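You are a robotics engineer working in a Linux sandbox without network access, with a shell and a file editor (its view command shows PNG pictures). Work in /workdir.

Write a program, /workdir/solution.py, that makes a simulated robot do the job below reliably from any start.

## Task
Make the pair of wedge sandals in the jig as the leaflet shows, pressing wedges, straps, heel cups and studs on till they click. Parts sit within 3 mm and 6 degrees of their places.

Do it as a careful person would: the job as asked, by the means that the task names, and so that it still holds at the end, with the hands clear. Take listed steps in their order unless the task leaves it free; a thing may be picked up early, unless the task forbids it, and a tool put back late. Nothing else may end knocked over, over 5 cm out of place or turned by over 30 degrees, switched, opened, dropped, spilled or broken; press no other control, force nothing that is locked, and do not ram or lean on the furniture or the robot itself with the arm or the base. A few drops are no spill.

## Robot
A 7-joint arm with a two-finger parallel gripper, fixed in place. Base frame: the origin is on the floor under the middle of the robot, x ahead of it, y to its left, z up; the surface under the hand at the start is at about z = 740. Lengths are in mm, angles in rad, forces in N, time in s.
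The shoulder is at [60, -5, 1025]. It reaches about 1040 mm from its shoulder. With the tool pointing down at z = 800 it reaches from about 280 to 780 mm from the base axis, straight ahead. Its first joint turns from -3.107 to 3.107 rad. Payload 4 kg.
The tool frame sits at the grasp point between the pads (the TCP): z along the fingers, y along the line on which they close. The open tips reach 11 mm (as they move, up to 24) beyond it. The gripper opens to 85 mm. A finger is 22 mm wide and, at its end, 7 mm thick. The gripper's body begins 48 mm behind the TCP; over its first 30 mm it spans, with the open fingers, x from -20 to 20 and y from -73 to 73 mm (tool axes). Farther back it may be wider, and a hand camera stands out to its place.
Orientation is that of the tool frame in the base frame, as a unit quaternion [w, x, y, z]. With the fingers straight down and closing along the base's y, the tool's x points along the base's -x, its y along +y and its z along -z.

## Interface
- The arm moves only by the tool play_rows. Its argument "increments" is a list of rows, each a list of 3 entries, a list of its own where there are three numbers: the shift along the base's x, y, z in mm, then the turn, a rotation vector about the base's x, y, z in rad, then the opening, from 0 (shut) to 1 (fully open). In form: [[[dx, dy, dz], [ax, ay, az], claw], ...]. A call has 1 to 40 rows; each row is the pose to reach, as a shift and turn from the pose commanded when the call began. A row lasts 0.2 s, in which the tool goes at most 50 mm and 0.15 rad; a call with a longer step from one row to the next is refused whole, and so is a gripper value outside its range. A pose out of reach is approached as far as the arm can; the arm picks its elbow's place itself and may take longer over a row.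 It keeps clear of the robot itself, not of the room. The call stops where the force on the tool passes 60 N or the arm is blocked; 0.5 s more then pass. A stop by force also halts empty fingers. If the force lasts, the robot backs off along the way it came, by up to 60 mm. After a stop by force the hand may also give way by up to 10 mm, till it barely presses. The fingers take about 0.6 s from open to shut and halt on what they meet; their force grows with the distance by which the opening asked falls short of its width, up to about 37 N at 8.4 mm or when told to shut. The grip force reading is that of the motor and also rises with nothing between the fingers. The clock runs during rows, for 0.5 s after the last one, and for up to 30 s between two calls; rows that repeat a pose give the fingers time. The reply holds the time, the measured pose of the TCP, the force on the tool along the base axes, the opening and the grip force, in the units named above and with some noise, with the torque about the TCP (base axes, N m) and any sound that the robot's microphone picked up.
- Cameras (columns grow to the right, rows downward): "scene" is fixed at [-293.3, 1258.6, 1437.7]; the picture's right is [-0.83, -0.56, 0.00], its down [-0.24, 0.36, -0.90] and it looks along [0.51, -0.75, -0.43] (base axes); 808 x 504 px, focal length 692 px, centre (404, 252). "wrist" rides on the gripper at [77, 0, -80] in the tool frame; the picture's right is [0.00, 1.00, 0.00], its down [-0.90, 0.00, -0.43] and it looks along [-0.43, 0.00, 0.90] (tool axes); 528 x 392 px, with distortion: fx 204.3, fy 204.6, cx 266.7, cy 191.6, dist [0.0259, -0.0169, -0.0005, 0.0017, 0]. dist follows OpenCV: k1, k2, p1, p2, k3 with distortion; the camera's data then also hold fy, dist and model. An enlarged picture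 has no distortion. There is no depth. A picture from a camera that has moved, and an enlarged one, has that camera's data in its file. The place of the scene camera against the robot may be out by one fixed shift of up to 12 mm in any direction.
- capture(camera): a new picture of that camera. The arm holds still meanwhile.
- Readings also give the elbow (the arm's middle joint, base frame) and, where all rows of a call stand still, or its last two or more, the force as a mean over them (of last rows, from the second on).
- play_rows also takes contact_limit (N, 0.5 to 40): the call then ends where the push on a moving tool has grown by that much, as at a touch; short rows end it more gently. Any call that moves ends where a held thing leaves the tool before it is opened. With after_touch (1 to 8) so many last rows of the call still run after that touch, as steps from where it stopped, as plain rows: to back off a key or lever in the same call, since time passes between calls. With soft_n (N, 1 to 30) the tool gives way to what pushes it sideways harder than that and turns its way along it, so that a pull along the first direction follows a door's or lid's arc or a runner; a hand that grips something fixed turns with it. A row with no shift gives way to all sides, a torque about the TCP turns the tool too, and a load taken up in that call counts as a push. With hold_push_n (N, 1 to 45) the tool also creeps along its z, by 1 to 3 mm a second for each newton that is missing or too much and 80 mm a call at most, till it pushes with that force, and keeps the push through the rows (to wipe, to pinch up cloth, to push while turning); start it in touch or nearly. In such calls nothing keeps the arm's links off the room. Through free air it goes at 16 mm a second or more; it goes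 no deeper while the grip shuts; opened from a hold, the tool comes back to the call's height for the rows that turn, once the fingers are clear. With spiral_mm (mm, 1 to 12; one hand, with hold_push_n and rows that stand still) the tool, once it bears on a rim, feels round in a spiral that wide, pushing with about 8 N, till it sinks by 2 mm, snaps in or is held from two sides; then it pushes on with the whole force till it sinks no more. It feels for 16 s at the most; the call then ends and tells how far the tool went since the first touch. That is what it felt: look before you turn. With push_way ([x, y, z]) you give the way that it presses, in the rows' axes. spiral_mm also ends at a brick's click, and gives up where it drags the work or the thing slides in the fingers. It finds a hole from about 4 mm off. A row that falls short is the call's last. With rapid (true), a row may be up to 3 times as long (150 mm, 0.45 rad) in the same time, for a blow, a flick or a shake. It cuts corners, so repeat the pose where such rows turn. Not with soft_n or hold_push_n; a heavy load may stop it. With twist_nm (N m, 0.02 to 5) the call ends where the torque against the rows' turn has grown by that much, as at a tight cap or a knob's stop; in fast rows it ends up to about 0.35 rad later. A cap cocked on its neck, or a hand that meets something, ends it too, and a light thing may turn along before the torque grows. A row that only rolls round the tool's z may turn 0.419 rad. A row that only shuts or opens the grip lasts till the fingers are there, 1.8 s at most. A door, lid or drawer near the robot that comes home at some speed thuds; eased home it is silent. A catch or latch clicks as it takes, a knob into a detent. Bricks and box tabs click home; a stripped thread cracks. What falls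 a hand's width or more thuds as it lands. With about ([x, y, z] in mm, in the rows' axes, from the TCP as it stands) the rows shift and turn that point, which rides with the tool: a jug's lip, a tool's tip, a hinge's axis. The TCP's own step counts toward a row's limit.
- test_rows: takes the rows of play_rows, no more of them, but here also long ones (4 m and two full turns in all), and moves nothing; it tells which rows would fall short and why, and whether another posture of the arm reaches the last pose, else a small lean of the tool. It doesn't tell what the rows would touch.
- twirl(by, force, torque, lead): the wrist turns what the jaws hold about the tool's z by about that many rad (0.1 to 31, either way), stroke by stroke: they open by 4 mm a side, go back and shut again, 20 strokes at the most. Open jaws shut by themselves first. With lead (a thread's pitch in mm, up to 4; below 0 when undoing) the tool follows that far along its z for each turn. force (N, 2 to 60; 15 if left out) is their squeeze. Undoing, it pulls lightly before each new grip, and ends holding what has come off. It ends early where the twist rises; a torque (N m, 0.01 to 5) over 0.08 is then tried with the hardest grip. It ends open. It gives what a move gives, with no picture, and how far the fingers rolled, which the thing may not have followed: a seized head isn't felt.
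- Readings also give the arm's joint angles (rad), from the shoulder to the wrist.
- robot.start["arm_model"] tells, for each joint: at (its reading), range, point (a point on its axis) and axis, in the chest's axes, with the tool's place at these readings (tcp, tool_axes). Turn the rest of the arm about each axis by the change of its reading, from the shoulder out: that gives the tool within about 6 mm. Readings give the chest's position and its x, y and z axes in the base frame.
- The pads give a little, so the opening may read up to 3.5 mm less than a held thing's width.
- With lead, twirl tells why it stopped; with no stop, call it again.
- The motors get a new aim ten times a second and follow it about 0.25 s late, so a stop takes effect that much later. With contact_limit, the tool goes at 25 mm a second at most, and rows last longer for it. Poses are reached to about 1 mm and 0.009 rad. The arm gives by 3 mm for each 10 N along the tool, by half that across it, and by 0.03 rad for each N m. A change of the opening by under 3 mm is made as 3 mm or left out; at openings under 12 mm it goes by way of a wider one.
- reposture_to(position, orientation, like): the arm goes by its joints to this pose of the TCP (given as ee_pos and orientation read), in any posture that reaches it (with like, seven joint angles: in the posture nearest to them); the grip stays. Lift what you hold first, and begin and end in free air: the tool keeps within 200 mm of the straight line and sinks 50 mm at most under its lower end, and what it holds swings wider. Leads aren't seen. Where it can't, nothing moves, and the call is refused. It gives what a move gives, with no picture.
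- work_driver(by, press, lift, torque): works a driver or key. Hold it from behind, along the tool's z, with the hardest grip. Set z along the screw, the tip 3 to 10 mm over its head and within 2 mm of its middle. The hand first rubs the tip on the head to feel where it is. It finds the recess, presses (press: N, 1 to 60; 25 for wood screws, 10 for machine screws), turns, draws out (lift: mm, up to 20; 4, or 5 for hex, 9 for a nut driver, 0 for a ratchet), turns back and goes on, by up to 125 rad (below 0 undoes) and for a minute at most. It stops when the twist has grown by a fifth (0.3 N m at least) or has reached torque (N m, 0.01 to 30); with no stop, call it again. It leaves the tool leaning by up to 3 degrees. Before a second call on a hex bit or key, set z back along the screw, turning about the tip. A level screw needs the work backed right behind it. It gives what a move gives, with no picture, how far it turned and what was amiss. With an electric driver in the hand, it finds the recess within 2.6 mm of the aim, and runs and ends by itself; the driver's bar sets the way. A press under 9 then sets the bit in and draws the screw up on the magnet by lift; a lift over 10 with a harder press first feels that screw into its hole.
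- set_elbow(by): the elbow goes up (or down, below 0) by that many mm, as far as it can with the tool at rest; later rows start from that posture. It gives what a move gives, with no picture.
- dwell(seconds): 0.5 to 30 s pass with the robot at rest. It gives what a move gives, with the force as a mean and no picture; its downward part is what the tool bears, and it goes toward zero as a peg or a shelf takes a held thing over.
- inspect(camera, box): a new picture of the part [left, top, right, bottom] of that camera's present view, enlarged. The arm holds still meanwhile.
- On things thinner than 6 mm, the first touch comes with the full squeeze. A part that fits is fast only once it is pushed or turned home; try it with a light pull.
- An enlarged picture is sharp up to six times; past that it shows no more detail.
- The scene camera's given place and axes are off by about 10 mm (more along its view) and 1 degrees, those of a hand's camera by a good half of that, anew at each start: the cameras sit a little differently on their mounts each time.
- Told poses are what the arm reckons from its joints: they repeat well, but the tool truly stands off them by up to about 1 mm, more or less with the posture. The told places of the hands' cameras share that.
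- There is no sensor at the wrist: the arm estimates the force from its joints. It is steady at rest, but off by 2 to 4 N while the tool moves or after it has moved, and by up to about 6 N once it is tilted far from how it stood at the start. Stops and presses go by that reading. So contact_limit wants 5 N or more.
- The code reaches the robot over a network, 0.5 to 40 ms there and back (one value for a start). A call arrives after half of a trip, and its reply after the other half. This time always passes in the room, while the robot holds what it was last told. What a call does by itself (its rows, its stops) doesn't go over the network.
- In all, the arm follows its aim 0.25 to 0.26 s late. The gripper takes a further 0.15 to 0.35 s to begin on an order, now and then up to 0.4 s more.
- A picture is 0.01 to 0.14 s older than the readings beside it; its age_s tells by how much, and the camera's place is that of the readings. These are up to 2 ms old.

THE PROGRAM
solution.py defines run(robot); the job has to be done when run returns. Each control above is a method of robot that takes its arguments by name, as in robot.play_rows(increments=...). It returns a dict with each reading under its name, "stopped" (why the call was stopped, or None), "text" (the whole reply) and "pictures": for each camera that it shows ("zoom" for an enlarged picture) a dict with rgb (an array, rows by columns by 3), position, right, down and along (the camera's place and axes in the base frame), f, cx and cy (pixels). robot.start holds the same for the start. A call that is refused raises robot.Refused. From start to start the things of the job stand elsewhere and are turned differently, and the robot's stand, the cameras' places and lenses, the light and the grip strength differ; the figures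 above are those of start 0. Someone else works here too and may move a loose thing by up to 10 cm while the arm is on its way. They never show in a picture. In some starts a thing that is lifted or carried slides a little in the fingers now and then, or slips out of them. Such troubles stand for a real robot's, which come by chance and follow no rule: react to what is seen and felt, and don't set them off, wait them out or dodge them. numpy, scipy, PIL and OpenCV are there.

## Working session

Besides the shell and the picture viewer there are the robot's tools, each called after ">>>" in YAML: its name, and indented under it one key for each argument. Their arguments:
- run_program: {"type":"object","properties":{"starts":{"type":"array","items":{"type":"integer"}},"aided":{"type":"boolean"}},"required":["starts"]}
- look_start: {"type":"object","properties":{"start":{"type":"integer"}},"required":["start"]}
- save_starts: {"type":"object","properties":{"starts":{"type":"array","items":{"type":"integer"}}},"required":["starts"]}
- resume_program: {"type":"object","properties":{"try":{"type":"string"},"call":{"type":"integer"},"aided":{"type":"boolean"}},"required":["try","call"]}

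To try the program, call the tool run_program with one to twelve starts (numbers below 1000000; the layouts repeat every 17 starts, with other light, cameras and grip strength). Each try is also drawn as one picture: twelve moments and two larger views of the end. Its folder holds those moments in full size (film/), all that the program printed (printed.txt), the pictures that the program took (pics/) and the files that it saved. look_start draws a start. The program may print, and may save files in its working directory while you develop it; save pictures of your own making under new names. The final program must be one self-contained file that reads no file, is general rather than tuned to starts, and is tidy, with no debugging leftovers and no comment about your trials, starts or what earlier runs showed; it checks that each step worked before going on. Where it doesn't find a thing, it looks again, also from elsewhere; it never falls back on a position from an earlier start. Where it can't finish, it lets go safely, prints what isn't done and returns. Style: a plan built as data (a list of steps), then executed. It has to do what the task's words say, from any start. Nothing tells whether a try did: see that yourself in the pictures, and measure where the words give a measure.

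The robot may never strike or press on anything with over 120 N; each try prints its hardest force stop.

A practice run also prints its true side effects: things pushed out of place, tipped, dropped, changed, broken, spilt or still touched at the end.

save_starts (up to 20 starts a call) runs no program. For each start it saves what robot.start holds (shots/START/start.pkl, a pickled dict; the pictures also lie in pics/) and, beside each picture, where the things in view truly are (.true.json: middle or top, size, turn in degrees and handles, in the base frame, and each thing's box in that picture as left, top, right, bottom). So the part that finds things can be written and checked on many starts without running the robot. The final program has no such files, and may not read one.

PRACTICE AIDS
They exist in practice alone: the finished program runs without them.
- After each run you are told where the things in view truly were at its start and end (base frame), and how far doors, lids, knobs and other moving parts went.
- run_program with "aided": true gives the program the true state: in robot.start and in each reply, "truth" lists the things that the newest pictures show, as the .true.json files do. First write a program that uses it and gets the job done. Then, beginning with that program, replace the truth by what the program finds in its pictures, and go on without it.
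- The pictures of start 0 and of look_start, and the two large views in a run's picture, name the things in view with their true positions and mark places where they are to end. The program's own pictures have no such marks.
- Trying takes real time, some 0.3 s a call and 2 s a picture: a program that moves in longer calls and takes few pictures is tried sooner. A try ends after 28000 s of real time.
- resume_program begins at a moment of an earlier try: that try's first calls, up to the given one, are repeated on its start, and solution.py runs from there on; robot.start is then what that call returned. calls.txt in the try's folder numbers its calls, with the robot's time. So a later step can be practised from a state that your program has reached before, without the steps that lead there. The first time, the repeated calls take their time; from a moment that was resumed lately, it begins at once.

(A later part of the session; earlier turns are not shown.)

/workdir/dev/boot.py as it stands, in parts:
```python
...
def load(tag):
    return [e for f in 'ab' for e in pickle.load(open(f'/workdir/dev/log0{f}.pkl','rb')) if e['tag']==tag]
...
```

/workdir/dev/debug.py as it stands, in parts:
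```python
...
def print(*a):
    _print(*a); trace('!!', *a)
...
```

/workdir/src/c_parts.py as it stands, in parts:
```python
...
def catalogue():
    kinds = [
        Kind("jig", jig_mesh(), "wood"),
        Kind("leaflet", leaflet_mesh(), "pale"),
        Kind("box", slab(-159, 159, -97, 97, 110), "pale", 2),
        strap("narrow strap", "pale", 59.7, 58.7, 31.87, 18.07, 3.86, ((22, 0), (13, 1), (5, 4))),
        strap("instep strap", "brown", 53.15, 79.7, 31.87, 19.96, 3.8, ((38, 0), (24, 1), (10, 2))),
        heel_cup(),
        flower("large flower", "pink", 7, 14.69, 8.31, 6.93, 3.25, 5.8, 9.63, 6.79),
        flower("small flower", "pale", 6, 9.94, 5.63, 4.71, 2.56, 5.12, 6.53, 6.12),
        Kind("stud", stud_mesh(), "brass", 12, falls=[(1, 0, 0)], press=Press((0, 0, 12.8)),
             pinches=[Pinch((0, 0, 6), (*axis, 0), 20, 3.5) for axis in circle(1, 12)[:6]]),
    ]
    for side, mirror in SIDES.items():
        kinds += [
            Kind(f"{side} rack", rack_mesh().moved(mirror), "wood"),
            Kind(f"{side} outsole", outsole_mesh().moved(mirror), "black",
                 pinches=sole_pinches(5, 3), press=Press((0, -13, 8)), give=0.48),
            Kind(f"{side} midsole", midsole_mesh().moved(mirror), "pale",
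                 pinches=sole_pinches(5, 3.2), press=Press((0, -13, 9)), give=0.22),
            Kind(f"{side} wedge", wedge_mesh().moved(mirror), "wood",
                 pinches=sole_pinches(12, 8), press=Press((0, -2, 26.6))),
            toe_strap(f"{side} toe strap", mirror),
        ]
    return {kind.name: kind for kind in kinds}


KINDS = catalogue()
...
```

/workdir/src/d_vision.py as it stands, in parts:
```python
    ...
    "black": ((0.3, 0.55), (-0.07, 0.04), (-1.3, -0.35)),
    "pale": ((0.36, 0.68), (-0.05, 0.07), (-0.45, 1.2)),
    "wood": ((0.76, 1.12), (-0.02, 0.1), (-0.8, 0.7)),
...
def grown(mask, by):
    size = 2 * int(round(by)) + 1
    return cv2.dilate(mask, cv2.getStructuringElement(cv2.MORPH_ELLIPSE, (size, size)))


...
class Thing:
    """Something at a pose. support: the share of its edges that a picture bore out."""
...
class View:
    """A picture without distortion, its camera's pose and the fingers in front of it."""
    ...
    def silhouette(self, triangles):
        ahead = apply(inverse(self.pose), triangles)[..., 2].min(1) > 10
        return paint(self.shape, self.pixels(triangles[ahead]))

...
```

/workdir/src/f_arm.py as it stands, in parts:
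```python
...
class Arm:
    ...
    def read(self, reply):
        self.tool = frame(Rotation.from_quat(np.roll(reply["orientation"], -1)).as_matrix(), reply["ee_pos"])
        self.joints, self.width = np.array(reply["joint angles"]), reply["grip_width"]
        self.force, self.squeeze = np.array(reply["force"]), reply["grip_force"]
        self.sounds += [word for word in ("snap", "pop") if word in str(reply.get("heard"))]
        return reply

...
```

```bash
cd /workdir && cat src/f_arm.py src/g_planner.py
```

```text
# ----------------------------------------------------------------------------------- arm

DOWN = turn(x=np.pi)
SHOULDER = np.array([60.0, 0.0, 1025.0])
UPPER_ARM, FOREARM, HAND = 420.8, 314.3, 309.5
WIDEST = 85.0
CLEAR_FIELD = unit([-0.14, 0, 1])
ROW_LENGTH, ROW_TURN, ROWS_A_CALL = 47.0, 0.14, 21
FINGER = loft([level(rectangle(-x, x, inner, outer), -back) for back, x, inner, outer in (
    (0, 11, 0, 7), (12, 11, 0, 8), (37, 11, 0, 19), (39, 20, 1, 25), (52, 20, 1, 31), (66, 20, 0, 31))])
PALM = prism(rectangle(-20, 20, -62, 62), -85, -52)
BODY = joined([PALM, prism(circle(47), -360, -72),
               prism(rectangle(45, 95, -20, 20), -100, -62), prism(rectangle(-57, -35, -25, 25), -110, -66)])
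FINGER_POINTS = np.vstack([FINGER.edges[:, 0], thinned(cloud(FINGER), 7),
                           thinned(cloud(prism(rectangle(-11, 11, 0, 7), -9, 0)), 3)])
BODY_POINTS = np.vstack([BODY.edges[:, 0], thinned(cloud(BODY), 18)])


class Trouble(Exception):
    """Something did not go as planned; the step has to be taken up anew."""


class Missing(Trouble):
    """A part is nowhere to be found."""


class FellShort(Trouble):
    """The arm could not get to a pose."""


def fingertip(width):
    """How far the fingertips reach beyond the TCP."""
    return np.sqrt(57.15 ** 2 - (np.clip(width, 0, WIDEST) / 2 - 5) ** 2) - 32.6


def fingers(points, width):
    """Points of one finger, given from the middle of its tip's inner edge, for both fingers."""
    one = points + np.stack([0 * width, width / 2, fingertip(width)], -1)[..., None, :]
    return np.concatenate([one, one * [-1, -1, 1]], -2)


def azimuth(point):
    return np.arctan2(point[1] - SHOULDER[1], point[0] - SHOULDER[0])


def posture(tool):
    """The joint angles for tool poses, with the elbow straight up."""
    wrist = tool[..., :3, 3] - HAND * tool[..., :3, 2] - SHOULDER
    span = np.linalg.norm(wrist, axis=-1)
    bend = np.clip((span ** 2 - UPPER_ARM ** 2 - FOREARM ** 2) / (2 * UPPER_ARM * FOREARM), -1, 1)
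    q1, q4 = np.arctan2(wrist[..., 1], wrist[..., 0]), np.arccos(bend)
    q2 = np.arccos(wrist[..., 2] / span) - np.arctan2(FOREARM * np.sin(q4), UPPER_ARM + FOREARM * bend)
    forearm = Rotation.from_euler("ZY", np.stack([q1, q2 + q4], -1).reshape(-1, 2))
    m = forearm.inv().as_matrix().reshape(*q1.shape, 3, 3) @ tool[..., :3, :3]
    q5, q6 = -np.arctan2(m[..., 1, 2], m[..., 0, 2]), np.arccos(np.clip(m[..., 2, 2], -1, 1))
    return np.stack([q1, q2, 0 * q1, q4, q5, q6, np.arctan2(m[..., 2, 1], m[..., 2, 0])], -1)


def tool_pose(q):
    upper = shift(*SHOULDER) @ turn(z=q[0]) @ turn(y=q[1]) @ shift(z=UPPER_ARM)
    lower = upper @ turn(y=q[3]) @ shift(z=FOREARM)
    return lower @ turn(z=-q[4]) @ turn(y=q[5]) @ turn(z=np.pi - q[6]) @ shift(z=HAND)


def reachable(tool):
    """Whether the arm gets there well within its joints' ranges and with its wrist bent."""
    q = posture(tool)
    return ((q > [-2.6, -0.1, -1, 0.25, -1.9, 0.22, -2.7]) & (q < [2.6, 2.1, 1, 2.47, 1.9, 1.92, 2.7])).all(-1)


def first_reachable(poses):
    return next((pose for pose in poses if reachable(pose)), poses[-1])


def in_rows(path, length=ROW_LENGTH):
    """Poses along a path, after its first, that are one row apart."""
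    apart = [max(distance / length, angle / ROW_TURN, 1e-6) for distance, angle in map(difference, path, path[1:])]
    run, path = np.cumsum([0] + apart), np.array(path)
    at = np.linspace(0, run[-1], int(np.ceil(run[-1])) + 1)[1:]
    turns = Slerp(run, Rotation.from_matrix(path[:, :3, :3]))(at).as_matrix()
    places = np.transpose([np.interp(at, run, path[:, k, 3]) for k in range(3)])
    return list(map(frame, turns, places))


class Arm:
    """Moves the arm and works its camera. load: the thing held, with its pose in the tool's frame."""

    def __init__(self, robot):
        self.robot, self.opening, self.load, self.held_width, self.sounds = robot, WIDEST, None, np.inf, []
        self.read(robot.start)
        self.aim = self.tool
        self.lens = picture = robot.start["pictures"]["wrist"]
        axes = Rotation.from_matrix(np.transpose([picture[k] for k in ("right", "down", "along")]))
        self.mount = inverse(self.tool) @ frame(axes.as_matrix(), picture["position"])
        tint = (np.log(cv2.blur(picture["rgb"], (5, 5)) + 6.0) @ TINTS).reshape(-1, 3)
        tint = tint[tint[:, 2] > np.median(tint[:, 2]) - 0.3]
        self.blue = np.median(tint[tint[:, 0] < np.percentile(tint[:, 0], 20)], 0)

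    def read(self, reply):
        self.tool = frame(Rotation.from_quat(np.roll(reply["orientation"], -1)).as_matrix(), reply["ee_pos"])
        self.joints, self.width = np.array(reply["joint angles"]), reply["grip_width"]
        self.force, self.squeeze = np.array(reply["force"]), reply["grip_force"]
        self.sounds += [word for word in ("snap", "pop") if word in str(reply.get("heard"))]
        return reply

    @property
    def holding(self):
        return self.load is not None and self.squeeze > 2 and self.width > max(self.held_width - 4, 2)

    @property
    def clicked(self):
        return self.sounds[-1:] == ["snap"]

    def play(self, poses, **options):
        """Plays the poses as rows, in as many calls as it takes. Tells why they stopped early, if they did.

        Rows count from the pose last commanded; `aim` keeps track of that.
        """
        for first in range(0, len(poses), ROWS_A_CALL):
            batch = poses[first:first + ROWS_A_CALL]
            rows = [[(pose[:3, 3] - self.aim[:3, 3]).tolist(), rotation_vector(pose @ inverse(self.aim)).tolist(),
                     float(self.opening / WIDEST)] for pose in batch]
            reply = self.read(self.robot.play_rows(increments=rows, **options))
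            stopped, short = reply["stopped"], any("out of reach" in key for key in reply)
            self.aim = batch[-1].copy()
            if stopped or "hold_push_n" in options:
                self.aim[2, 3] = self.tool[2, 3]
            self.aim = between(self.aim, self.tool, 0.2 if close(self.aim, self.tool, 2, 0.015) else 1)
            if stopped:
                self.held_width = np.inf if "left the tool" in stopped else self.held_width
                return stopped
            if short:
                raise FellShort("the arm fell short")

    def move(self, poses):
        """Follows the poses; where the arm falls short, it raises its elbow and goes on."""
        try:
            stopped = self.play(poses)
        except FellShort:
            self.read(self.robot.set_elbow(by=200))
            nearest = np.argmin([np.dot(difference(pose, self.tool), [1, 300]) for pose in poses[:-1]])
            stopped = self.play(in_rows([self.aim] + poses[nearest + 1:]) + poses[-1:])
        if stopped:
            raise Trouble(stopped)

    def line(self, goal, length=ROW_LENGTH):
        self.move(in_rows([self.aim, goal], length) + [goal])

    def lower(self, goal, creep):
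        """Goes down to the goal, slowly for the last mm, till it touches. Tells whether it did."""
        near = [shift(z=creep) @ goal] if self.aim[2, 3] > goal[2, 3] + creep + 1 else []
        rows = (in_rows([self.aim] + near, 5) if near else []) + in_rows((near or [self.aim]) + [goal], 1.2)
        return bool(self.play(rows, contact_limit=6))

    def push(self, force, **options):
        """Bears straight down with this force for a moment. Tells how far the tool sank."""
        height = self.tool[2, 3]
        self.play([self.aim] * 5, hold_push_n=float(force), push_way=[0, 0, -1], **options)
        return height - self.tool[2, 3]

    def grip(self, opening):
        self.opening = np.clip(opening, 0, WIDEST)
        self.play([self.aim])

    def take(self, thing, opening):
        """Shuts the fingers to this opening on a thing."""
        self.grip(opening)
        self.load, self.held_width = Thing(thing.kind, inverse(self.tool) @ thing.pose), self.width

    def unwind(self, goal):
        """Goes to a pose in free air by the joints, to take up the usual posture there."""
        quaternion = np.roll(Rotation.from_matrix(goal[:3, :3]).as_quat(), 1)
        self.read(self.robot.reposture_to(position=goal[:3, 3].tolist(), orientation=quaternion.tolist(),
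                                          like=posture(goal).tolist()))
        self.aim = self.tool

    def travel(self, goal, terrain):
        """Rises clear of the terrain, swings over as the joints would, and comes down on the goal.

        It draws in towards the shoulder on the way where that saves height or reach.
        """
        start, end = posture(self.tool), posture(goal)
        roll = self.joints[6] + self.joints[4] - start[4]
        start[6] = roll + wrap(start[6] - roll)
        swing = np.array([tool_pose(q) for q in np.linspace(start, end, 3 + int(abs(end - start).max() / 0.04))])
        share = np.linspace(0, 1, len(swing))
        inward = unit((SHOULDER - swing[:, :3, 3]) * [1, 1, 0]) * np.minimum(5 * share * (1 - share), 1)[:, None]
        points = np.vstack([BODY_POINTS, fingers(FINGER_POINTS, self.width), fingers(FINGER_POINTS, self.opening)]
                           + ([apply(self.load.pose, thinned(self.load.kind.points, 8))] if self.load else []))
        options = []
        for pull in np.array([0, 0.15, 0.3]) * difference(self.tool, goal)[0]:
            path = swing.copy()
            path[:, :3, 3] += pull * inward
            lift = terrain.lift(np.array([apply(pose, points) for pose in path]))
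            path[:, 2, 3] += lift
            options.append((lift.max() + 0.7 * pull + 500 * np.mean(~reachable(path)), lift, list(path)))
        _, lift, path = min(options, key=lambda option: option[0])
        rise = in_rows([self.aim, path[0]]) + path[:1] if lift[0] > 3 else []
        fall = path[-1:] + in_rows([path[-1], goal]) if lift[-1] > 3 else []
        across = in_rows([path[0] if rise else self.aim, *path[1:-1], path[-1] if fall else goal])
        self.move(rise + across + fall + [goal])

    def visit(self, viewpoint, terrain):
        """Travels to a viewpoint, or as near as the arm gets."""
        with suppress(FellShort):
            self.travel(viewpoint, terrain)

    def viewpoint(self, target, distance, lean=0.0, lean_to=0.0, spin=0.0):
        """The tool pose that has the target amid the camera's clear field.

        lean_to, where the fingers lean to, and spin, where the camera is, count from straight outward.
        """
        rotation = turn(z=azimuth(target) + lean_to) @ turn(y=-lean) @ turn(z=spin - lean_to) @ DOWN
        return shift(*target - apply(rotation, self.mount[:3, 3] + distance * CLEAR_FIELD)) @ rotation

    def view(self, points=None):
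        """An enlarged picture that just holds the points, or all that the camera sees."""
        camera, size = self.tool @ self.mount, np.array(self.lens["rgb"].shape[1::-1])
        low, high = np.zeros(2), size
        if points is not None:
            local = apply(inverse(camera), points)
            pixels = local[:, :2] / np.maximum(local[:, 2:], 10) * self.lens["f"] + [self.lens["cx"], self.lens["cy"]]
            pixels = np.clip(pixels, 0, size)
            extent = size * max((np.ptp(pixels, axis=0) / size).max(), 1 / 6)
            low = np.clip((pixels.min(0) + pixels.max(0) - extent) / 2, 0, size - extent)
            high = low + extent
        reply = self.robot.inspect(camera="wrist", box=[int(round(v)) for v in (*low, *high)])
        hand = fingers(FINGER.triangles.reshape(-1, 3), self.width).reshape(-1, 3, 3)
        view = View(reply["pictures"]["zoom"], camera, apply(self.tool, np.vstack([hand, PALM.triangles])), self.blue)
        self.blue = view.blue
        return view

# ------------------------------------------------------------------------------- planner

LEANS = np.radians([0, 13, -13, 26, -26, 38, -38, 45, -45, 52, -52])
MOST_LEAN = np.radians(60)
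YAWS = np.arange(12) * np.pi / 6
SWIVELS = np.linspace(-0.3, 0.3, 21)
PAD, TIP_GAP, SIDE_GAP, DROP, HOP = 11.0, 0.6, 5.0, 8.0, 6.0


class Grasp(NamedTuple):
    """The tool's pose in a thing's frame, with the thing's width between the pads."""
    pose: np.ndarray
    width: float
    price: float
    to_seat: bool

    @property
    def opening(self):
        return np.clip(self.width + 2 * SIDE_GAP, 13, WIDEST)


def grasps_on(kind, pose, floor):
    """All ways to take a thing that lies at this pose, with the fingertips off the floor."""
    found, points = [], apply(pose, kind.points[::1 + len(kind.points) // 15000])
    for pinch in kind.pinches:
        point, y = apply(pose, pinch.point), pose[:3, :3] @ unit(pinch.axis)
        if abs(y[2]) > 0.5:
            continue
        near = points[abs((points - point) @ y) < pinch.reach] - point
        across = near[np.linalg.norm(np.cross(near, y), axis=1) < 4] @ y
        room = point[2] - floor - TIP_GAP - abs(y[2]) * (np.ptp(across) / 2 + SIDE_GAP + 7)
        for lean in LEANS:
            z = apply(turn(*y * lean), unit(y * y[2] - UP))
            x = np.cross(y, z) * (-1 if np.cross(y, z)[2] > 0 else 1)
            side = np.clip((room + pinch.depth * z[2]) / max(-x[2], 1e-6), min(pinch.depth, PAD), PAD)
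            share = min(1, room / -(pinch.depth * z[2] + side * x[2]))
            if share < 0.25:
                continue
            tips = share * (pinch.depth * z + side * x) - PAD * x if lean else share * pinch.depth * z
            held = near[(abs((near - tips) @ x) < PAD) & ((near - tips) @ z < 0)] - tips
            if len(held) < 10 or np.ptp(held @ y) > WIDEST - 5:
                continue
            ways = np.outer(np.cos(SWIVELS), y) + np.outer(np.sin(SWIVELS), x)
            closing = ways[np.argmin(np.ptp(held @ ways.T, axis=0) + 6 * abs(SWIVELS))] if np.ptp(across) < 8 else y
            held = held @ closing
            position = point + tips + closing * (held.min() + held.max()) / 2 - z * fingertip(np.ptp(held))
            found += [Grasp(inverse(pose) @ frame(np.c_[np.cross(way, z), way, z], position), np.ptp(held),
                            pinch.price + 6 * (1 - share), pinch.to_seat) for way in (closing, -closing)]
    return found


def prices(kind, grasps, poses, terrain):
    """The price of each grasp on a thing at each of the poses, which are all tilted alike."""
    held = np.array([grasp.pose for grasp in grasps])
    tools = np.array(poses)[:, None] @ held
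    opened = fingers(FINGER_POINTS, np.array([grasp.opening for grasp in grasps]))
    shut = fingers(FINGER_POINTS, np.array([grasp.width for grasp in grasps]))

    def placed(tool, points):
        return points @ tool[:, :3, :3].transpose(0, 2, 1) + tool[:, None, :3, 3]

    itself = Terrain([Thing(kind, poses[0])], terrain.floor)
    fine = (itself.clearance(placed(tools[0], opened), 1) > 0) & (itself.clearance(placed(tools[0], BODY_POINTS), 1) > 4)
    fine = fine & (tools[..., 2, 2] < -np.cos(MOST_LEAN)) & reachable(tools) & reachable(shift(z=70) @ tools)
    result = np.full(fine.shape, np.inf)
    for row, tool, chosen in zip(result, tools, fine):
        if chosen.any():
            tool = tool[chosen]
            tips, body = placed(tool, np.hstack([opened[chosen], shut[chosen]])), placed(tool, BODY_POINTS)
            q = posture(tool)
            price = (3 * (terrain.clearance(tips, 4) < 0) + 1.0 * (terrain.clearance(tips, 8) < 0)
                     + 1.0 * (terrain.clearance(body, 22) < 15) + 2 * np.arccos(-tool[:, 2, 2].clip(-1, 1)) ** 2
                     + 0.1 * abs(q[:, 6]) + 2 * (q[:, 5] < 0.3) + 2 * (q[:, 5] > 1.75) + 2 * (q[:, 3] < 0.45))
            row[chosen] = np.where((terrain.clearance(tips, 1) > 0) & (terrain.clearance(body, 8) > 5), price, np.inf)
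    return result


class Move(NamedTuple):
    """One carry of a part: to its seat, or to a resting place for a new grip. price: of the whole way."""
    price: float
    grasp: Grasp = None
    goal: np.ndarray = None
    seats: bool = False


NO_MOVE = Move(np.inf)


class Route:
    """The cheapest ways to get a sort of part to one of some like seats, by way of free spots."""

    def __init__(self, kind, seats, spots, terrain):
        self.kind, self.seats, self.spots, self.terrain, self.known = kind, seats, spots, terrain, {}
        self.rests = [self.around(align(down, -UP) @ symmetry) for down in kind.downs if spots
                      for symmetry in (kind.symmetries if abs(down[2]) < 0.5 else [np.eye(4)])]
        self.rest_grasps = [grasps_on(kind, poses[0], terrain.floor) for poses in self.rests]

    def around(self, rotation):
        """The part tilted like this, on each spot and facing each way."""
        return [self.kind.standing(turn(z=yaw) @ rotation, spot) for spot in self.spots for yaw in YAWS]

    def placing(self, grasps, poses, gap):
        return prices(self.kind, grasps, shift(z=gap) @ poses, self.terrain)

    def taking(self, grasps, poses, terrain):
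        """Those grasps that can take the part from any of the poses, and their prices at each."""
        if not grasps:
            return [], None
        price = prices(self.kind, grasps, poses, terrain) + [grasp.price for grasp in grasps]
        useful = np.isfinite(price).any(0)
        return [grasp for grasp, use in zip(grasps, useful) if use], price[:, useful]

    def onward(self, grasps, hops, slack=0.0):
        """The price from each grasp on: for each of the seats, then for each resting pose."""
        lean = np.arccos([np.clip(-grasp.pose[2, 2], -1, 1) for grasp in grasps])
        allowed = np.array([grasp.to_seat for grasp in grasps]) & (lean < self.kind.seat_lean + 0.1 * (slack > 0))
        seating = self.placing(grasps, self.seats, min(slack, 2)) + 12 * lean ** 2
        resting = [self.placing(grasps, poses, slack) + HOP + self.remaining(n, hops - 1)[:, None]
                   for n, poses in enumerate(self.rests) if hops]
        return np.vstack([np.where(allowed, seating, np.inf)] + resting)

    def remaining(self, n, hops):
        """The price of the way on from each resting pose of one sort."""
        if (n, hops) not in self.known:
            grasps, price = self.taking(self.rest_grasps[n], self.rests[n], self.terrain)
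            self.known[n, hops] = ((price + self.onward(grasps, hops).min(0)).min(1) if grasps
                                   else np.full(len(self.rests[n]), np.inf))
        return self.known[n, hops]

    def choice(self, grasps, goals, total, origin):
        """The best move by a table of prices; a goal far from the part's present pose costs more."""
        total = total + [[apart(origin, goal)] for goal in goals[:len(total)]]
        row, n = np.unravel_index(np.argmin(total), total.shape)
        return Move(total[row, n], grasps[n], goals[row], any(goals[row] is seat for seat in self.seats))

    def cheapest(self, grasps, price, origin, slack):
        best, goals = NO_MOVE, sum(self.rests, self.seats)
        for hops in range(3):
            if best.price - price.min() > hops * HOP:
                move = self.choice(grasps, goals, price + self.onward(grasps, hops, slack), origin)
                best = move if move.price < best.price else best
        return best

    def tumble(self, grasps, price, origin):
        """A move that leaves the part as near to a proper rest as a grip allows, to tip over into it."""
        proper = np.vstack([apply(symmetry, self.kind.downs) for symmetry in self.kind.symmetries])
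        for down in sorted([*proper, *directions(300)], key=lambda down: -max(proper @ down)):
            goals = self.around(align(down, -UP))
            total = price + 10 * HOP + self.placing(grasps, goals, DROP) if goals else np.inf
            if np.isfinite(total).any():
                return self.choice(grasps, goals, total, origin)
        return NO_MOVE

    def from_pose(self, pose, floor, terrain, tool, spurned=()):
        """The first move for a part that lies somewhere; if need be, one that ends with a small drop.

        spurned: poses of the tool at which a grip has failed.
        """
        def bias(goal):
            return apart(tool, goal) + 4 * sum(close(goal, failed, 6, 0.2) for failed in spurned)

        own = grasps_on(self.kind, pose, floor)
        for slack, offered in ((0, own), (0, sum(self.rest_grasps, own)), (DROP, sum(self.rest_grasps, own))):
            grasps, price = self.taking(offered, [pose], terrain)
            if grasps:
                price = price + [2 * slack + bias(pose @ grasp.pose) for grasp in grasps]
                move = self.cheapest(grasps, price, pose, slack)
                if move.grasp:
                    return move
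        return self.tumble(grasps, price, pose) if grasps else NO_MOVE

    def from_hand(self, planned, load, tool):
        """The next move for a part in the hand; the grasp as planned stands in for one that is near it."""
        held, pose = planned._replace(pose=inverse(load.pose)), tool @ load.pose
        tries = [(planned, 0.0), (held, 2.0)][::1 if close(held.pose, planned.pose, 3, 0.12) else -1]
        for grasp, slack in tries + [(held, DROP + 2)]:
            move = self.cheapest([grasp], np.zeros(1), pose, slack)
            if move.grasp:
                return move._replace(grasp=held)
        move = self.tumble([held], np.zeros(1), pose)
        if not move.grasp:
            raise Trouble("there is nowhere to put the part")
        return move


def apart(a, b):
    """A price for the way between two poses, that keeps a plan from wavering."""
    distance, angle = difference(a, b)
    return min(distance / 150, 1) + min(2 * angle, 1) + distance / 1000 + 0.1 * angle
```

```bash
cd /workdir && cat dev/t4.py dev/t24.py dev/lib.py dev/debug.py dev/run_steps.py; ls runs | tail -30; df -h . | tail -1
```

```text
import os; os.environ['OPENBLAS_NUM_THREADS']='1'
exec(open('/workdir/dev/lib.py').read()); cv2.setNumThreads(1)
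exec(os.environ.get('X',''))
def truths(s):
    d=pickle.load(open(sorted(glob.glob(f'/workdir/runs/009_start{s}/log.pkl')+glob.glob(f'/workdir/runs/01[01]_start{s}/log.pkl'))[0],'rb')); T={}
    for e in d['log']:
        for t in e['truth'] or []: T[(t['name'],*t['centre'])]=t
    return list(T.values())
def one(s,show=False):
    run=[r for r in sorted(glob.glob(f'/workdir/runs/0[0-3]?_start{s}')) if os.path.exists(r+'/state_0.pkl') and os.path.exists(r+'/log.pkl')][-1]
    sc=state(run+'/state_0.pkl').scene; sc.loose=[]; n=pickle.load(open(run+'/state_0.pkl','rb'))['n']; ims=[]; t0=time.process_time()
    for e in [e for e in pickle.load(open(run+'/log.pkl','rb')) if e['n']<=n][-10:]:
        v=View(e['pic'],e['tool']@e['mount'],e['fingers'].astype(float),e['blue']); sc.update(v)
        if show: ims.append(draw(v,e['pic']['rgb'],sc.loose))
    out=f'{s}: {time.process_time()-t0:.0f}s'; left=[t for t in sc.loose if t.kind.pinches]; short=lambda x: f"{x.kind.name}{x.centre.round()} t{np.degrees(np.arccos(x.pose[2,2].clip(-1,1))):.0f} s{x.support:.2f}"
    for t in truths(s):
        n=t['name'].replace('cork ','').replace('flower stud','stud'); c=[x for x in left if x.kind.name==n and np.linalg.norm(x.centre-t['centre'])<6]
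        if c: left.remove(c[0])
        elif n in KINDS: out+=f" MISS {n}{t['centre']} t{t['tilt']};"
    for k in NEEDED:
        f=sc.find(k)
        if len(f)!=NEEDED[k]: out+=f' N={len(f)} {k.name}: '+', '.join(short(x)[len(k.name):] for x in sorted(f,key=lambda t:t.support)[:max(len(f)-NEEDED[k],0)])+';'
    out+=''.join(' FELL '+short(x) for x in sc.loose if x.kind.pinches and max(-(d@(x.pose@sy)[2,:3]) for d in x.kind.downs for sy in x.kind.symmetries)<0.8 and len(sc.find(x.kind))<=NEEDED[x.kind])
    if show: mont(ims,'/workdir/tmp/a.png',4,scale=.75)
    return out
if __name__=='__main__':
    S=[int(a) for a in sys.argv[1:]] or range(17)
    if len(S)==1: print(one(S[0],True))
    else:
        import multiprocessing as mp
        with mp.Pool(2) as p:
            for o in p.imap(one,S): print(o,flush=True)
exec(open('/workdir/dev/lib.py').read())
ims=[]
for run in ('035_start13','031_start4','035_start11'):
    L=pickle.load(open(f'runs/{run}/log.pkl','rb')); n=0
    for e in L:
        ph=[(nm,p,s) for nm,p,s in e['fits'] if nm=='narrow strap' and apply(p,KINDS[nm].centre)[2]>765 and any('rack' in m and np.linalg.norm((apply(inverse(q),apply(p,KINDS[nm].centre))/[160,45,1e9]))<1.2 for m,q,_ in e['fits'])]
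        v=None
        for nm,p,s in ph[:1]:
            v=View(e['pic'],e['tool']@e['mount'],e['fingers'].astype(float),e['blue']); t=Thing(KINDS[nm],p,s)
            m=(v.silhouette(t.triangles)>0)&v.open
            if m.sum()<300 or v.filling(t)<0.3 or n>=2: continue
            n+=1; racks=[Thing(KINDS[a],q) for a,q,_ in e['fits'] if 'rack' in a]; rm=np.any([v.silhouette(r.triangles)>0 for r in racks],0)&v.open
            print(run,f'sup {s:.2f} fill {v.filling(t):.2f} tint',np.median(v.tint[m],0),'rack',np.percentile(v.tint[rm],[10,50,90],axis=0).T.round(2).tolist(),'rgb',np.median(e['pic']['rgb'][m],0),'blue',v.blue)
            ims.append(draw(v,e['pic']['rgb'],[t]))
mont(ims,'/workdir/tmp/a.png',3,scale=.8)
import glob,sys,pickle,json,time
for _f in sorted(glob.glob('/workdir/src/*.py')): exec(compile(open(_f).read(),_f,'exec'))
sys.path.insert(0,'/workdir'); from mont import mont
np.set_printoptions(precision=2,suppress=True,linewidth=170)
def draw(view,rgb,things,scale=1.0,label=True):
    im=cv2.resize(np.ascontiguousarray(rgb[...,::-1]),None,fx=scale,fy=scale,interpolation=cv2.INTER_CUBIC)
    for t in things:
        if not view.inside(view.pixels(apply(t.pose,t.kind.corners))).any(): continue
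        P=view.edges(t.kind,t.pose,[])[0]
        for u in view.pixels(apply(t.pose,P)): cv2.circle(im,tuple(((u+.5)*scale*8-4).astype(int)),5,(0,255,0),-1,cv2.LINE_AA,3)
        u=view.pixels(t.centre)*scale
        if label and abs(u).max()<3000: cv2.putText(im,''.join(w[:3] for w in t.kind.name.split())+f' {t.support:.2f}',(int(u[0])-30,int(u[1])),0,0.4,(0,255,255),1,cv2.LINE_AA)
    return im
def describe(t):
    return f"{t.kind.name:16s} c={t.centre.round(1)} yaw={np.degrees(heading(t.pose)):.1f} tilt={np.degrees(np.arccos(np.clip(t.pose[2,2],-1,1))):.1f} sup={t.support:.2f} seen={t.seen:.2f}"
def state(path):
    d=pickle.load(open(glob.glob(path)[0],'rb')); s=Scene(); s.floor=d['floor']
    s.loose=[Thing(KINDS[n],*r) for n,*r in d['loose']]; s.fixed=[Thing(KINDS[n],p) for n,p in d['fixed']]
    j=Job.__new__(Job); j.scene=s; j.jig=s.fixed[0]; return j
def topmap(terrain, marks=(), path='/workdir/tmp/a.png', scale=1.0):
    h=terrain.heights[1]; im=cv2.applyColorMap((np.sqrt(((h-terrain.floor)/120).clip(0,1))*255).astype(np.uint8),cv2.COLORMAP_JET)
    for m in marks:
        c=(np.array(m[:2])-terrain.origin).astype(int); cv2.circle(im,(int(c[1]),int(c[0])),6,(255,255,255),2)
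    im=np.ascontiguousarray(im[::-1,::-1]); im=cv2.resize(im,None,fx=scale,fy=scale)
    if path: cv2.imwrite(path,im)
    return im
def logview(run,i):
    e=pickle.load(open(glob.glob(f'/workdir/runs/{run}*/log.pkl')[0],'rb'))[i]
    return View(e['pic'],e['tool']@e['mount'],e['fingers'].astype(float),e['blue']),e

# ---- DEBUG
import pickle, time as _time, traceback, os
np.set_printoptions(precision=2, suppress=True, linewidth=200)
LOG = []
_trace = open('trace.txt', 'w', buffering=1)
def trace(*a):
    _print(*a, file=_trace)
def describe(t):
    return f"{t.kind.name:16s} c={t.centre.round(1)} yaw={np.degrees(heading(t.pose)):.1f} tilt={np.degrees(np.arccos(np.clip(t.pose[2,2],-1,1))):.1f} sup={t.support:.2f} seen={t.seen:.2f}"
def dpose(p):
    return f"{p[:3,3].round(2)} {np.degrees(rotation_vector(p)).round(2)}"
SKIP = ('stopped','text','time','ee_pos','orientation','force','moment','grip_width','grip_force','joint angles','elbow','chest position','chest axes','pictures','truth')
class Spy:
    def __init__(s, robot):
        s.robot, s.start, s.Refused, s.n, s.t = robot, robot.start, robot.Refused, 0, 0.
    def __getattr__(s, name):
        def call(**kw):
            r = getattr(s.robot, name)(**kw); s.n += 1; s.last = r; s.t = r.get('time', s.t)
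            if name != 'inspect':
                extra = {k: v for k, v in r.items() if k not in SKIP and 'stops so far' not in k and 'allow' not in k and not k.startswith('stopped') and k != 'mean force'}
                opts = {k: v for k, v in kw.items() if k not in ('increments','position','orientation','like')}
                inc = kw.get('increments'); d = f" d={np.round(inc[-1][0],1)}" if inc else ''
                trace(f"   #{s.n} {s.t:.1f}s {name[:4]}[{len(inc or [])}]{d} {opts or ''} p={r['ee_pos']} F={r['force']} w={r['grip_width']}/{r['grip_force']:.0f} {'q='+str(np.round(r['joint angles'],1)) if len(inc or [0]*9)>7 and not opts else ''} {(r['stopped'] or '')[:60]} {extra or ''}")
            return r
        return call
_view = Arm.view
def view_logged(self, points=None):
    v = _view(self, points); r = self.robot.last
    e = dict(n=self.robot.n, pic=r['pictures']['zoom'], tool=self.tool, mount=self.mount, width=self.width, fingers=v.fingers.astype(np.float32), blue=v.blue, q=self.joints, fits=[])
    LOG.append(e); v.entry = e; trace(f"   #{self.robot.n} view {len(LOG)-1} f={v.f:.0f}")
    return v
Arm.view = view_logged
_cal = calibrated
def calibrated(sightings, mount):
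    m, j, e = _cal(sightings, mount); d = inverse(mount) @ m
    trace('CAL', [round(float(s.support), 2) for _, s in sightings], d[:3, 3], rotation_vector(d) * 1e3, 'jig', j[:3, 3], rotation_vector(j) * 57.3, 'worst', round(e, 1))
    return m, j, e
def _wrap(cls, name, before=None, after=None):
    f = getattr(cls, name, None)
    if f is None: return
    def g(self, *a, **k):
        memo = before(self, *a, **k) if before else None
        r = f(self, *a, **k)
        if after: after(self, r, memo, *a, **k)
        return r
    setattr(cls, name, g)
def _upd(self, r, old, view, *a, **k):
    view.entry['fits'] += [(t.kind.name, t.pose, t.support) for t in self.loose]
    for t in self.loose:
        if t not in old: trace('      + ' + describe(t))
        elif mismatch(t.kind, old[t], t.pose) > 3: trace(f'      ~ {mismatch(t.kind, old[t], t.pose):.1f} ' + describe(t))
    for t in old:
        if t not in self.loose: trace('      - ' + describe(t))
_wrap(Scene, 'hunt', lambda self, v, k: _time.process_time(), lambda self, r, t0, v, k: trace(f'      HUNT {k.name} {_time.process_time()-t0:.0f}s', [describe(t) for t in r]))
_wrap(Scene, 'update', lambda self, *a, **k: {t: t.pose for t in self.loose}, _upd)
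def _load(self, view, old, *a, **k):
    l = self.arm.load; view.entry['fits'].append((l.kind.name, self.arm.tool @ l.pose, l.support))
    trace(f'      load sup={l.support:.2f} moved {(l.pose[:3,3]-old[:3,3]).round(2)} {np.degrees(rotation_vector(l.pose @ inverse(old))).round(1)}')
_wrap(Job, 'check_load', lambda self, *a, **k: self.arm.load.pose, _load)
def _corr(self, r, memo, view, step, part):
    seat = self.base_of(step).pose @ step.seat
    trace('      base', dpose(inverse(seat) @ r @ seat))
_wrap(Job, 'correction', None, _corr)
_fit = View.fit
def _corr_fit(self, kind, guess, spread, *a):
    t = _fit(self, kind, guess, spread, *a)
    if spread is LEVEL: trace(f'      levelfit {kind.name} sup={t.support:.2f} seen={t.seen:.2f} off={kind.offset(guess, t.pose):.1f}'); self.entry['fits'].append((kind.name, t.pose, t.support))
    return t
View.fit = _corr_fit
_wrap(Job, 'reach_for', lambda self, t, g: trace(f'  PICK {describe(t)} w={g.width:.1f} lean={np.degrees(np.arccos(-(t.pose@g.pose)[2,2].clip(-1,1))):.0f} goal={(t.pose@g.pose)[:3,3]}'))
_wrap(Job, 'rest', lambda self, m: trace(f'  REST {dpose(m.goal)} price={m.price:.1f} goal={(m.goal@m.grasp.pose)[:3,3]}'))
_wrap(Job, 'aim', None, lambda self, r, memo, *a: trace('  AIM REPLAN') if r is None else trace(f'  AIMED goal={r[:3,3]} off {(self.arm.tool[:3,3]-r[:3,3]).round(2)} {np.degrees(rotation_vector(self.arm.tool@inverse(r))).round(2)}'))
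def _obs(self, r, memo, step, seat):
    LOG[-1]['fits'].append((r.kind.name, r.pose, r.support))
    trace(f'  SEEN {dpose(inverse(seat) @ r.pose)} mis={r.kind.offset(seat, r.pose):.1f} sup={r.support:.2f}')
_wrap(Job, 'observe', None, _obs)
def snapshot(job, tag):
    a = job.arm
    pickle.dump(dict(n=a.robot.n, mount=a.mount, blue=a.blue, lens=a.lens, opening=a.opening, floor=job.scene.floor,
        loose=[(t.kind.name, t.pose, t.support, t.seen) for t in job.scene.loose], fixed=[(t.kind.name, t.pose) for t in job.scene.fixed]), open(f'state_{tag}.pkl', 'wb'))
def restore(robot, path):
    d = pickle.load(open(path, 'rb'))
    start = dict(robot.start); start['pictures'] = {'wrist': d['lens']}
    spy = Spy(robot); spy.start = start; spy.n = d['n']
    job = Job(spy); a = job.arm; a.mount, a.blue, a.opening = d['mount'], d['blue'], d['opening']
    job.scene.floor = d['floor']; job.scene.loose = [Thing(KINDS[n], *r) for n, *r in d['loose']]; job.scene.fixed = [Thing(KINDS[n], p) for n, p in d['fixed']]
    job.jig = job.scene.fixed[0]
    return job
def _do(self, step):
    i = [s.title for s in PLAN].index(step.title); snapshot(self, i)
    trace(f'STEP {i} {step.title} call={self.arm.robot.n} t={self.arm.robot.t:.0f} cpu={_time.process_time():.0f}')
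_wrap(Job, 'do', _do)
_print = print
def print(*a):
    _print(*a); trace('!!', *a)
def dump():
    pickle.dump(LOG, open('log.pkl', 'wb'))
_run = run
def _rev(self, r, memo):
    trace('REVIEW', [s.title for s in r])
_wrap(Job, 'review', lambda self: snapshot(self, 20), _rev)
def run(robot):
    try:
        if not RESUME and LAST == 20: return _run(Spy(robot))
        if RESUME: job = restore(robot, f'/workdir/runs/{RESUME}/state_{FIRST}.pkl')
        else:
            job = Job(Spy(robot)); job.calibrate(); job.survey()
        for step in PLAN[FIRST:LAST]: job.do(step)
        if LAST == 20: job.review()
        snapshot(job, LAST); trace('END call', job.arm.robot.n)
    except Exception:
        trace(traceback.format_exc()); _print(traceback.format_exc()[-150:])
    finally:
        dump()
025_start0
026_start0
027_start0
028_start0
029_start1
029_start2
029_start3
029_start4
030_start2
031_start2
031_start3
031_start4
031_start5
032_start2
033_start2
033_start5
033_start6
033_start7
034_start10
034_start11
034_start12
034_start14
034_start15
034_start16
034_start8
034_start9
035_start10
035_start11
035_start12
035_start13
/dev/vda        252G  5.8G   76G   8% /
```

```bash
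cd /workdir && cat > dev/t25.py <<'EOF'
import os; os.environ['OPENBLAS_NUM_THREADS']='1'
exec(open('/workdir/dev/lib.py').read()); cv2.setNumThreads(1)
def one(s):
    run=[r for r in sorted(glob.glob(f'/workdir/runs/0[0-3]?_start{s}')) if os.path.exists(r+'/state_0.pkl') and os.path.exists(r+'/log.pkl')][-1]
    n=pickle.load(open(run+'/state_0.pkl','rb'))['n']; acc={}
    for e in [e for e in pickle.load(open(run+'/log.pkl','rb')) if e['n']<=n][-10:]:
        v=View(e['pic'],e['tool']@e['mount'],e['fingers'].astype(float),e['blue'])
        th=[Thing(KINDS[a],p,su) for a,p,su in e['fits'] if su>0.75 or 'rack' in a]
        sil={t:v.silhouette(t.triangles) for t in th}
        for t in th:
            m=(cv2.erode(sil[t],np.ones((3,3)))>0)&v.open
            for o in th:
                if o is not t and o.kind.pinches: m&=grown(sil[o],2)==0
            k=t.kind.name.replace('left ','').replace('right ','')
            if k in('rack','narrow strap','midsole','small flower','wedge') and m.sum()>50: acc.setdefault(k,[]).append(v.tint[m])
    return f'{s}: '+' | '.join(f"{k[:6]} {np.percentile(np.vstack(acc[k])[:,0],[5,50,95]).round(2)} b{np.median(np.vstack(acc[k])[:,2]):.2f}" for k in ('rack','wedge','narrow strap','midsole','small flower') if k in acc)
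import multiprocessing as mp
with mp.Pool(2) as p:
    for o in p.imap(one,range(17)): print(o,flush=True)
EOF
python3 dev/t25.py
```

```text
0: 
1: rack [0.73 0.8  0.86] b0.32 | wedge [0.83 0.87 0.97] b0.36 | narrow [0.47 0.58 0.67] b0.29 | midsol [0.42 0.46 0.49] b0.66
2: rack [0.72 0.8  0.86] b0.31 | wedge [0.82 0.87 1.03] b0.36 | narrow [0.48 0.59 0.8 ] b0.24 | midsol [0.42 0.46 0.48] b0.65 | small  [0.41 0.47 0.59] b0.71
3: rack [0.73 0.81 0.87] b0.30 | wedge [0.86 0.92 0.97] b0.33 | narrow [0.5  0.62 0.76] b-0.08 | midsol [0.42 0.45 0.48] b0.65
4: rack [0.71 0.8  0.87] b0.30 | wedge [0.82 0.87 1.02] b0.37 | narrow [0.46 0.58 0.85] b0.00 | midsol [0.4  0.44 0.48] b0.67 | small  [0.38 0.45 0.57] b0.66
5: rack [0.73 0.8  0.86] b0.33 | wedge [0.82 0.87 1.03] b0.35 | narrow [0.49 0.57 0.68] b0.18 | midsol [0.42 0.45 0.47] b0.65 | small  [0.41 0.47 0.52] b0.65
6: rack [0.7  0.77 0.85] b0.28 | wedge [0.73 0.83 1.02] b0.36 | narrow [0.48 0.58 0.64] b0.38 | midsol [0.36 0.4  0.46] b0.61 | small  [0.4  0.46 0.51] b0.51
7: rack [0.72 0.8  1.02] b0.31 | wedge [0.82 0.87 1.02] b0.40 | narrow [0.47 0.57 0.69] b0.06 | midsol [0.42 0.45 0.48] b0.68 | small  [0.41 0.47 0.55] b0.62
8: rack [0.73 0.81 0.88] b0.32 | wedge [0.84 0.9  1.06] b0.37 | narrow [0.45 0.56 0.69] b0.01 | midsol [0.42 0.46 0.49] b0.68 | small  [0.41 0.47 0.55] b0.66
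9: rack [0.73 0.8  0.89] b0.30 | wedge [0.82 0.86 0.89] b0.42 | narrow [0.49 0.56 0.63] b0.21 | midsol [0.44 0.47 0.51] b0.65
10: rack [0.74 0.82 0.94] b0.28 | wedge [0.84 0.89 1.02] b0.36 | narrow [0.49 0.59 0.69] b0.33 | midsol [0.43 0.46 0.49] b0.67
11: rack [0.72 0.78 0.84] b0.31 | wedge [0.78 0.87 1.02] b0.36 | narrow [0.51 0.59 0.83] b0.24 | midsol [0.4  0.44 0.49] b0.61 | small  [0.38 0.43 0.45] b0.62
12: rack [0.7  0.78 0.85] b0.31 | wedge [0.82 0.85 0.91] b0.36 | narrow [0.47 0.57 0.63] b0.16 | midsol [0.39 0.46 0.5 ] b0.63
13: rack [0.7  0.79 1.16] b0.22 | wedge [0.64 0.81 1.03] b0.36 | narrow [0.43 0.53 0.63] b0.40 | midsol [0.27 0.35 0.47] b0.56
14: rack [0.71 0.79 0.87] b0.28 | wedge [0.81 0.86 1.  ] b0.38 | narrow [0.48 0.55 0.65] b0.24 | midsol [0.41 0.45 0.48] b0.63
15: rack [0.71 0.79 0.85] b0.31 | wedge [0.83 0.9  0.96] b0.33 | narrow [0.5  0.57 0.62] b0.26 | midsol [0.41 0.44 0.48] b0.63
16: rack [0.72 0.8  0.86] b0.32 | wedge [0.83 0.88 1.  ] b0.38 | narrow [0.48 0.58 0.66] b0.35 | midsol [0.42 0.46 0.49] b0.65
```

```bash
cd /workdir && sed -i 's/"pale": ((0.36, 0.68)/"pale": ((0.34, 0.61)/' src/d_vision.py && time python3 dev/t4.py $(seq 1 16)
```

```text
1: 14s
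2: 13s
3: 15s
4: 12s
5: 12s MISS right toe strap[764.0, 323.0, 751.0] t91; N=2 left toe strap: [766. 326. 750.] t90 s0.68; N=0 right toe strap: ; N=1 stud: ;
6: 13s N=1 stud: ;
7: 14s
8: 12s MISS large flower[660.0, 169.0, 743.0] t0; N=1 large flower: ;
9: 15s MISS large flower[640.0, -13.0, 743.0] t0; N=1 large flower: ;
10: 13s MISS left toe strap[513.0, 579.0, 755.0] t113; N=0 left toe strap: ; N=2 right toe strap: [514. 578. 756.] t113 s0.58; N=1 stud: ;
11: 13s
12: 15s N=1 instep strap: ; N=1 stud: ;
13: 14s MISS right toe strap[651.0, 238.0, 761.0] t82;
14: 14s
15: 14s
16: 13s
real	1m50.768s
user	3m37.580s
sys	0m0.883s
```

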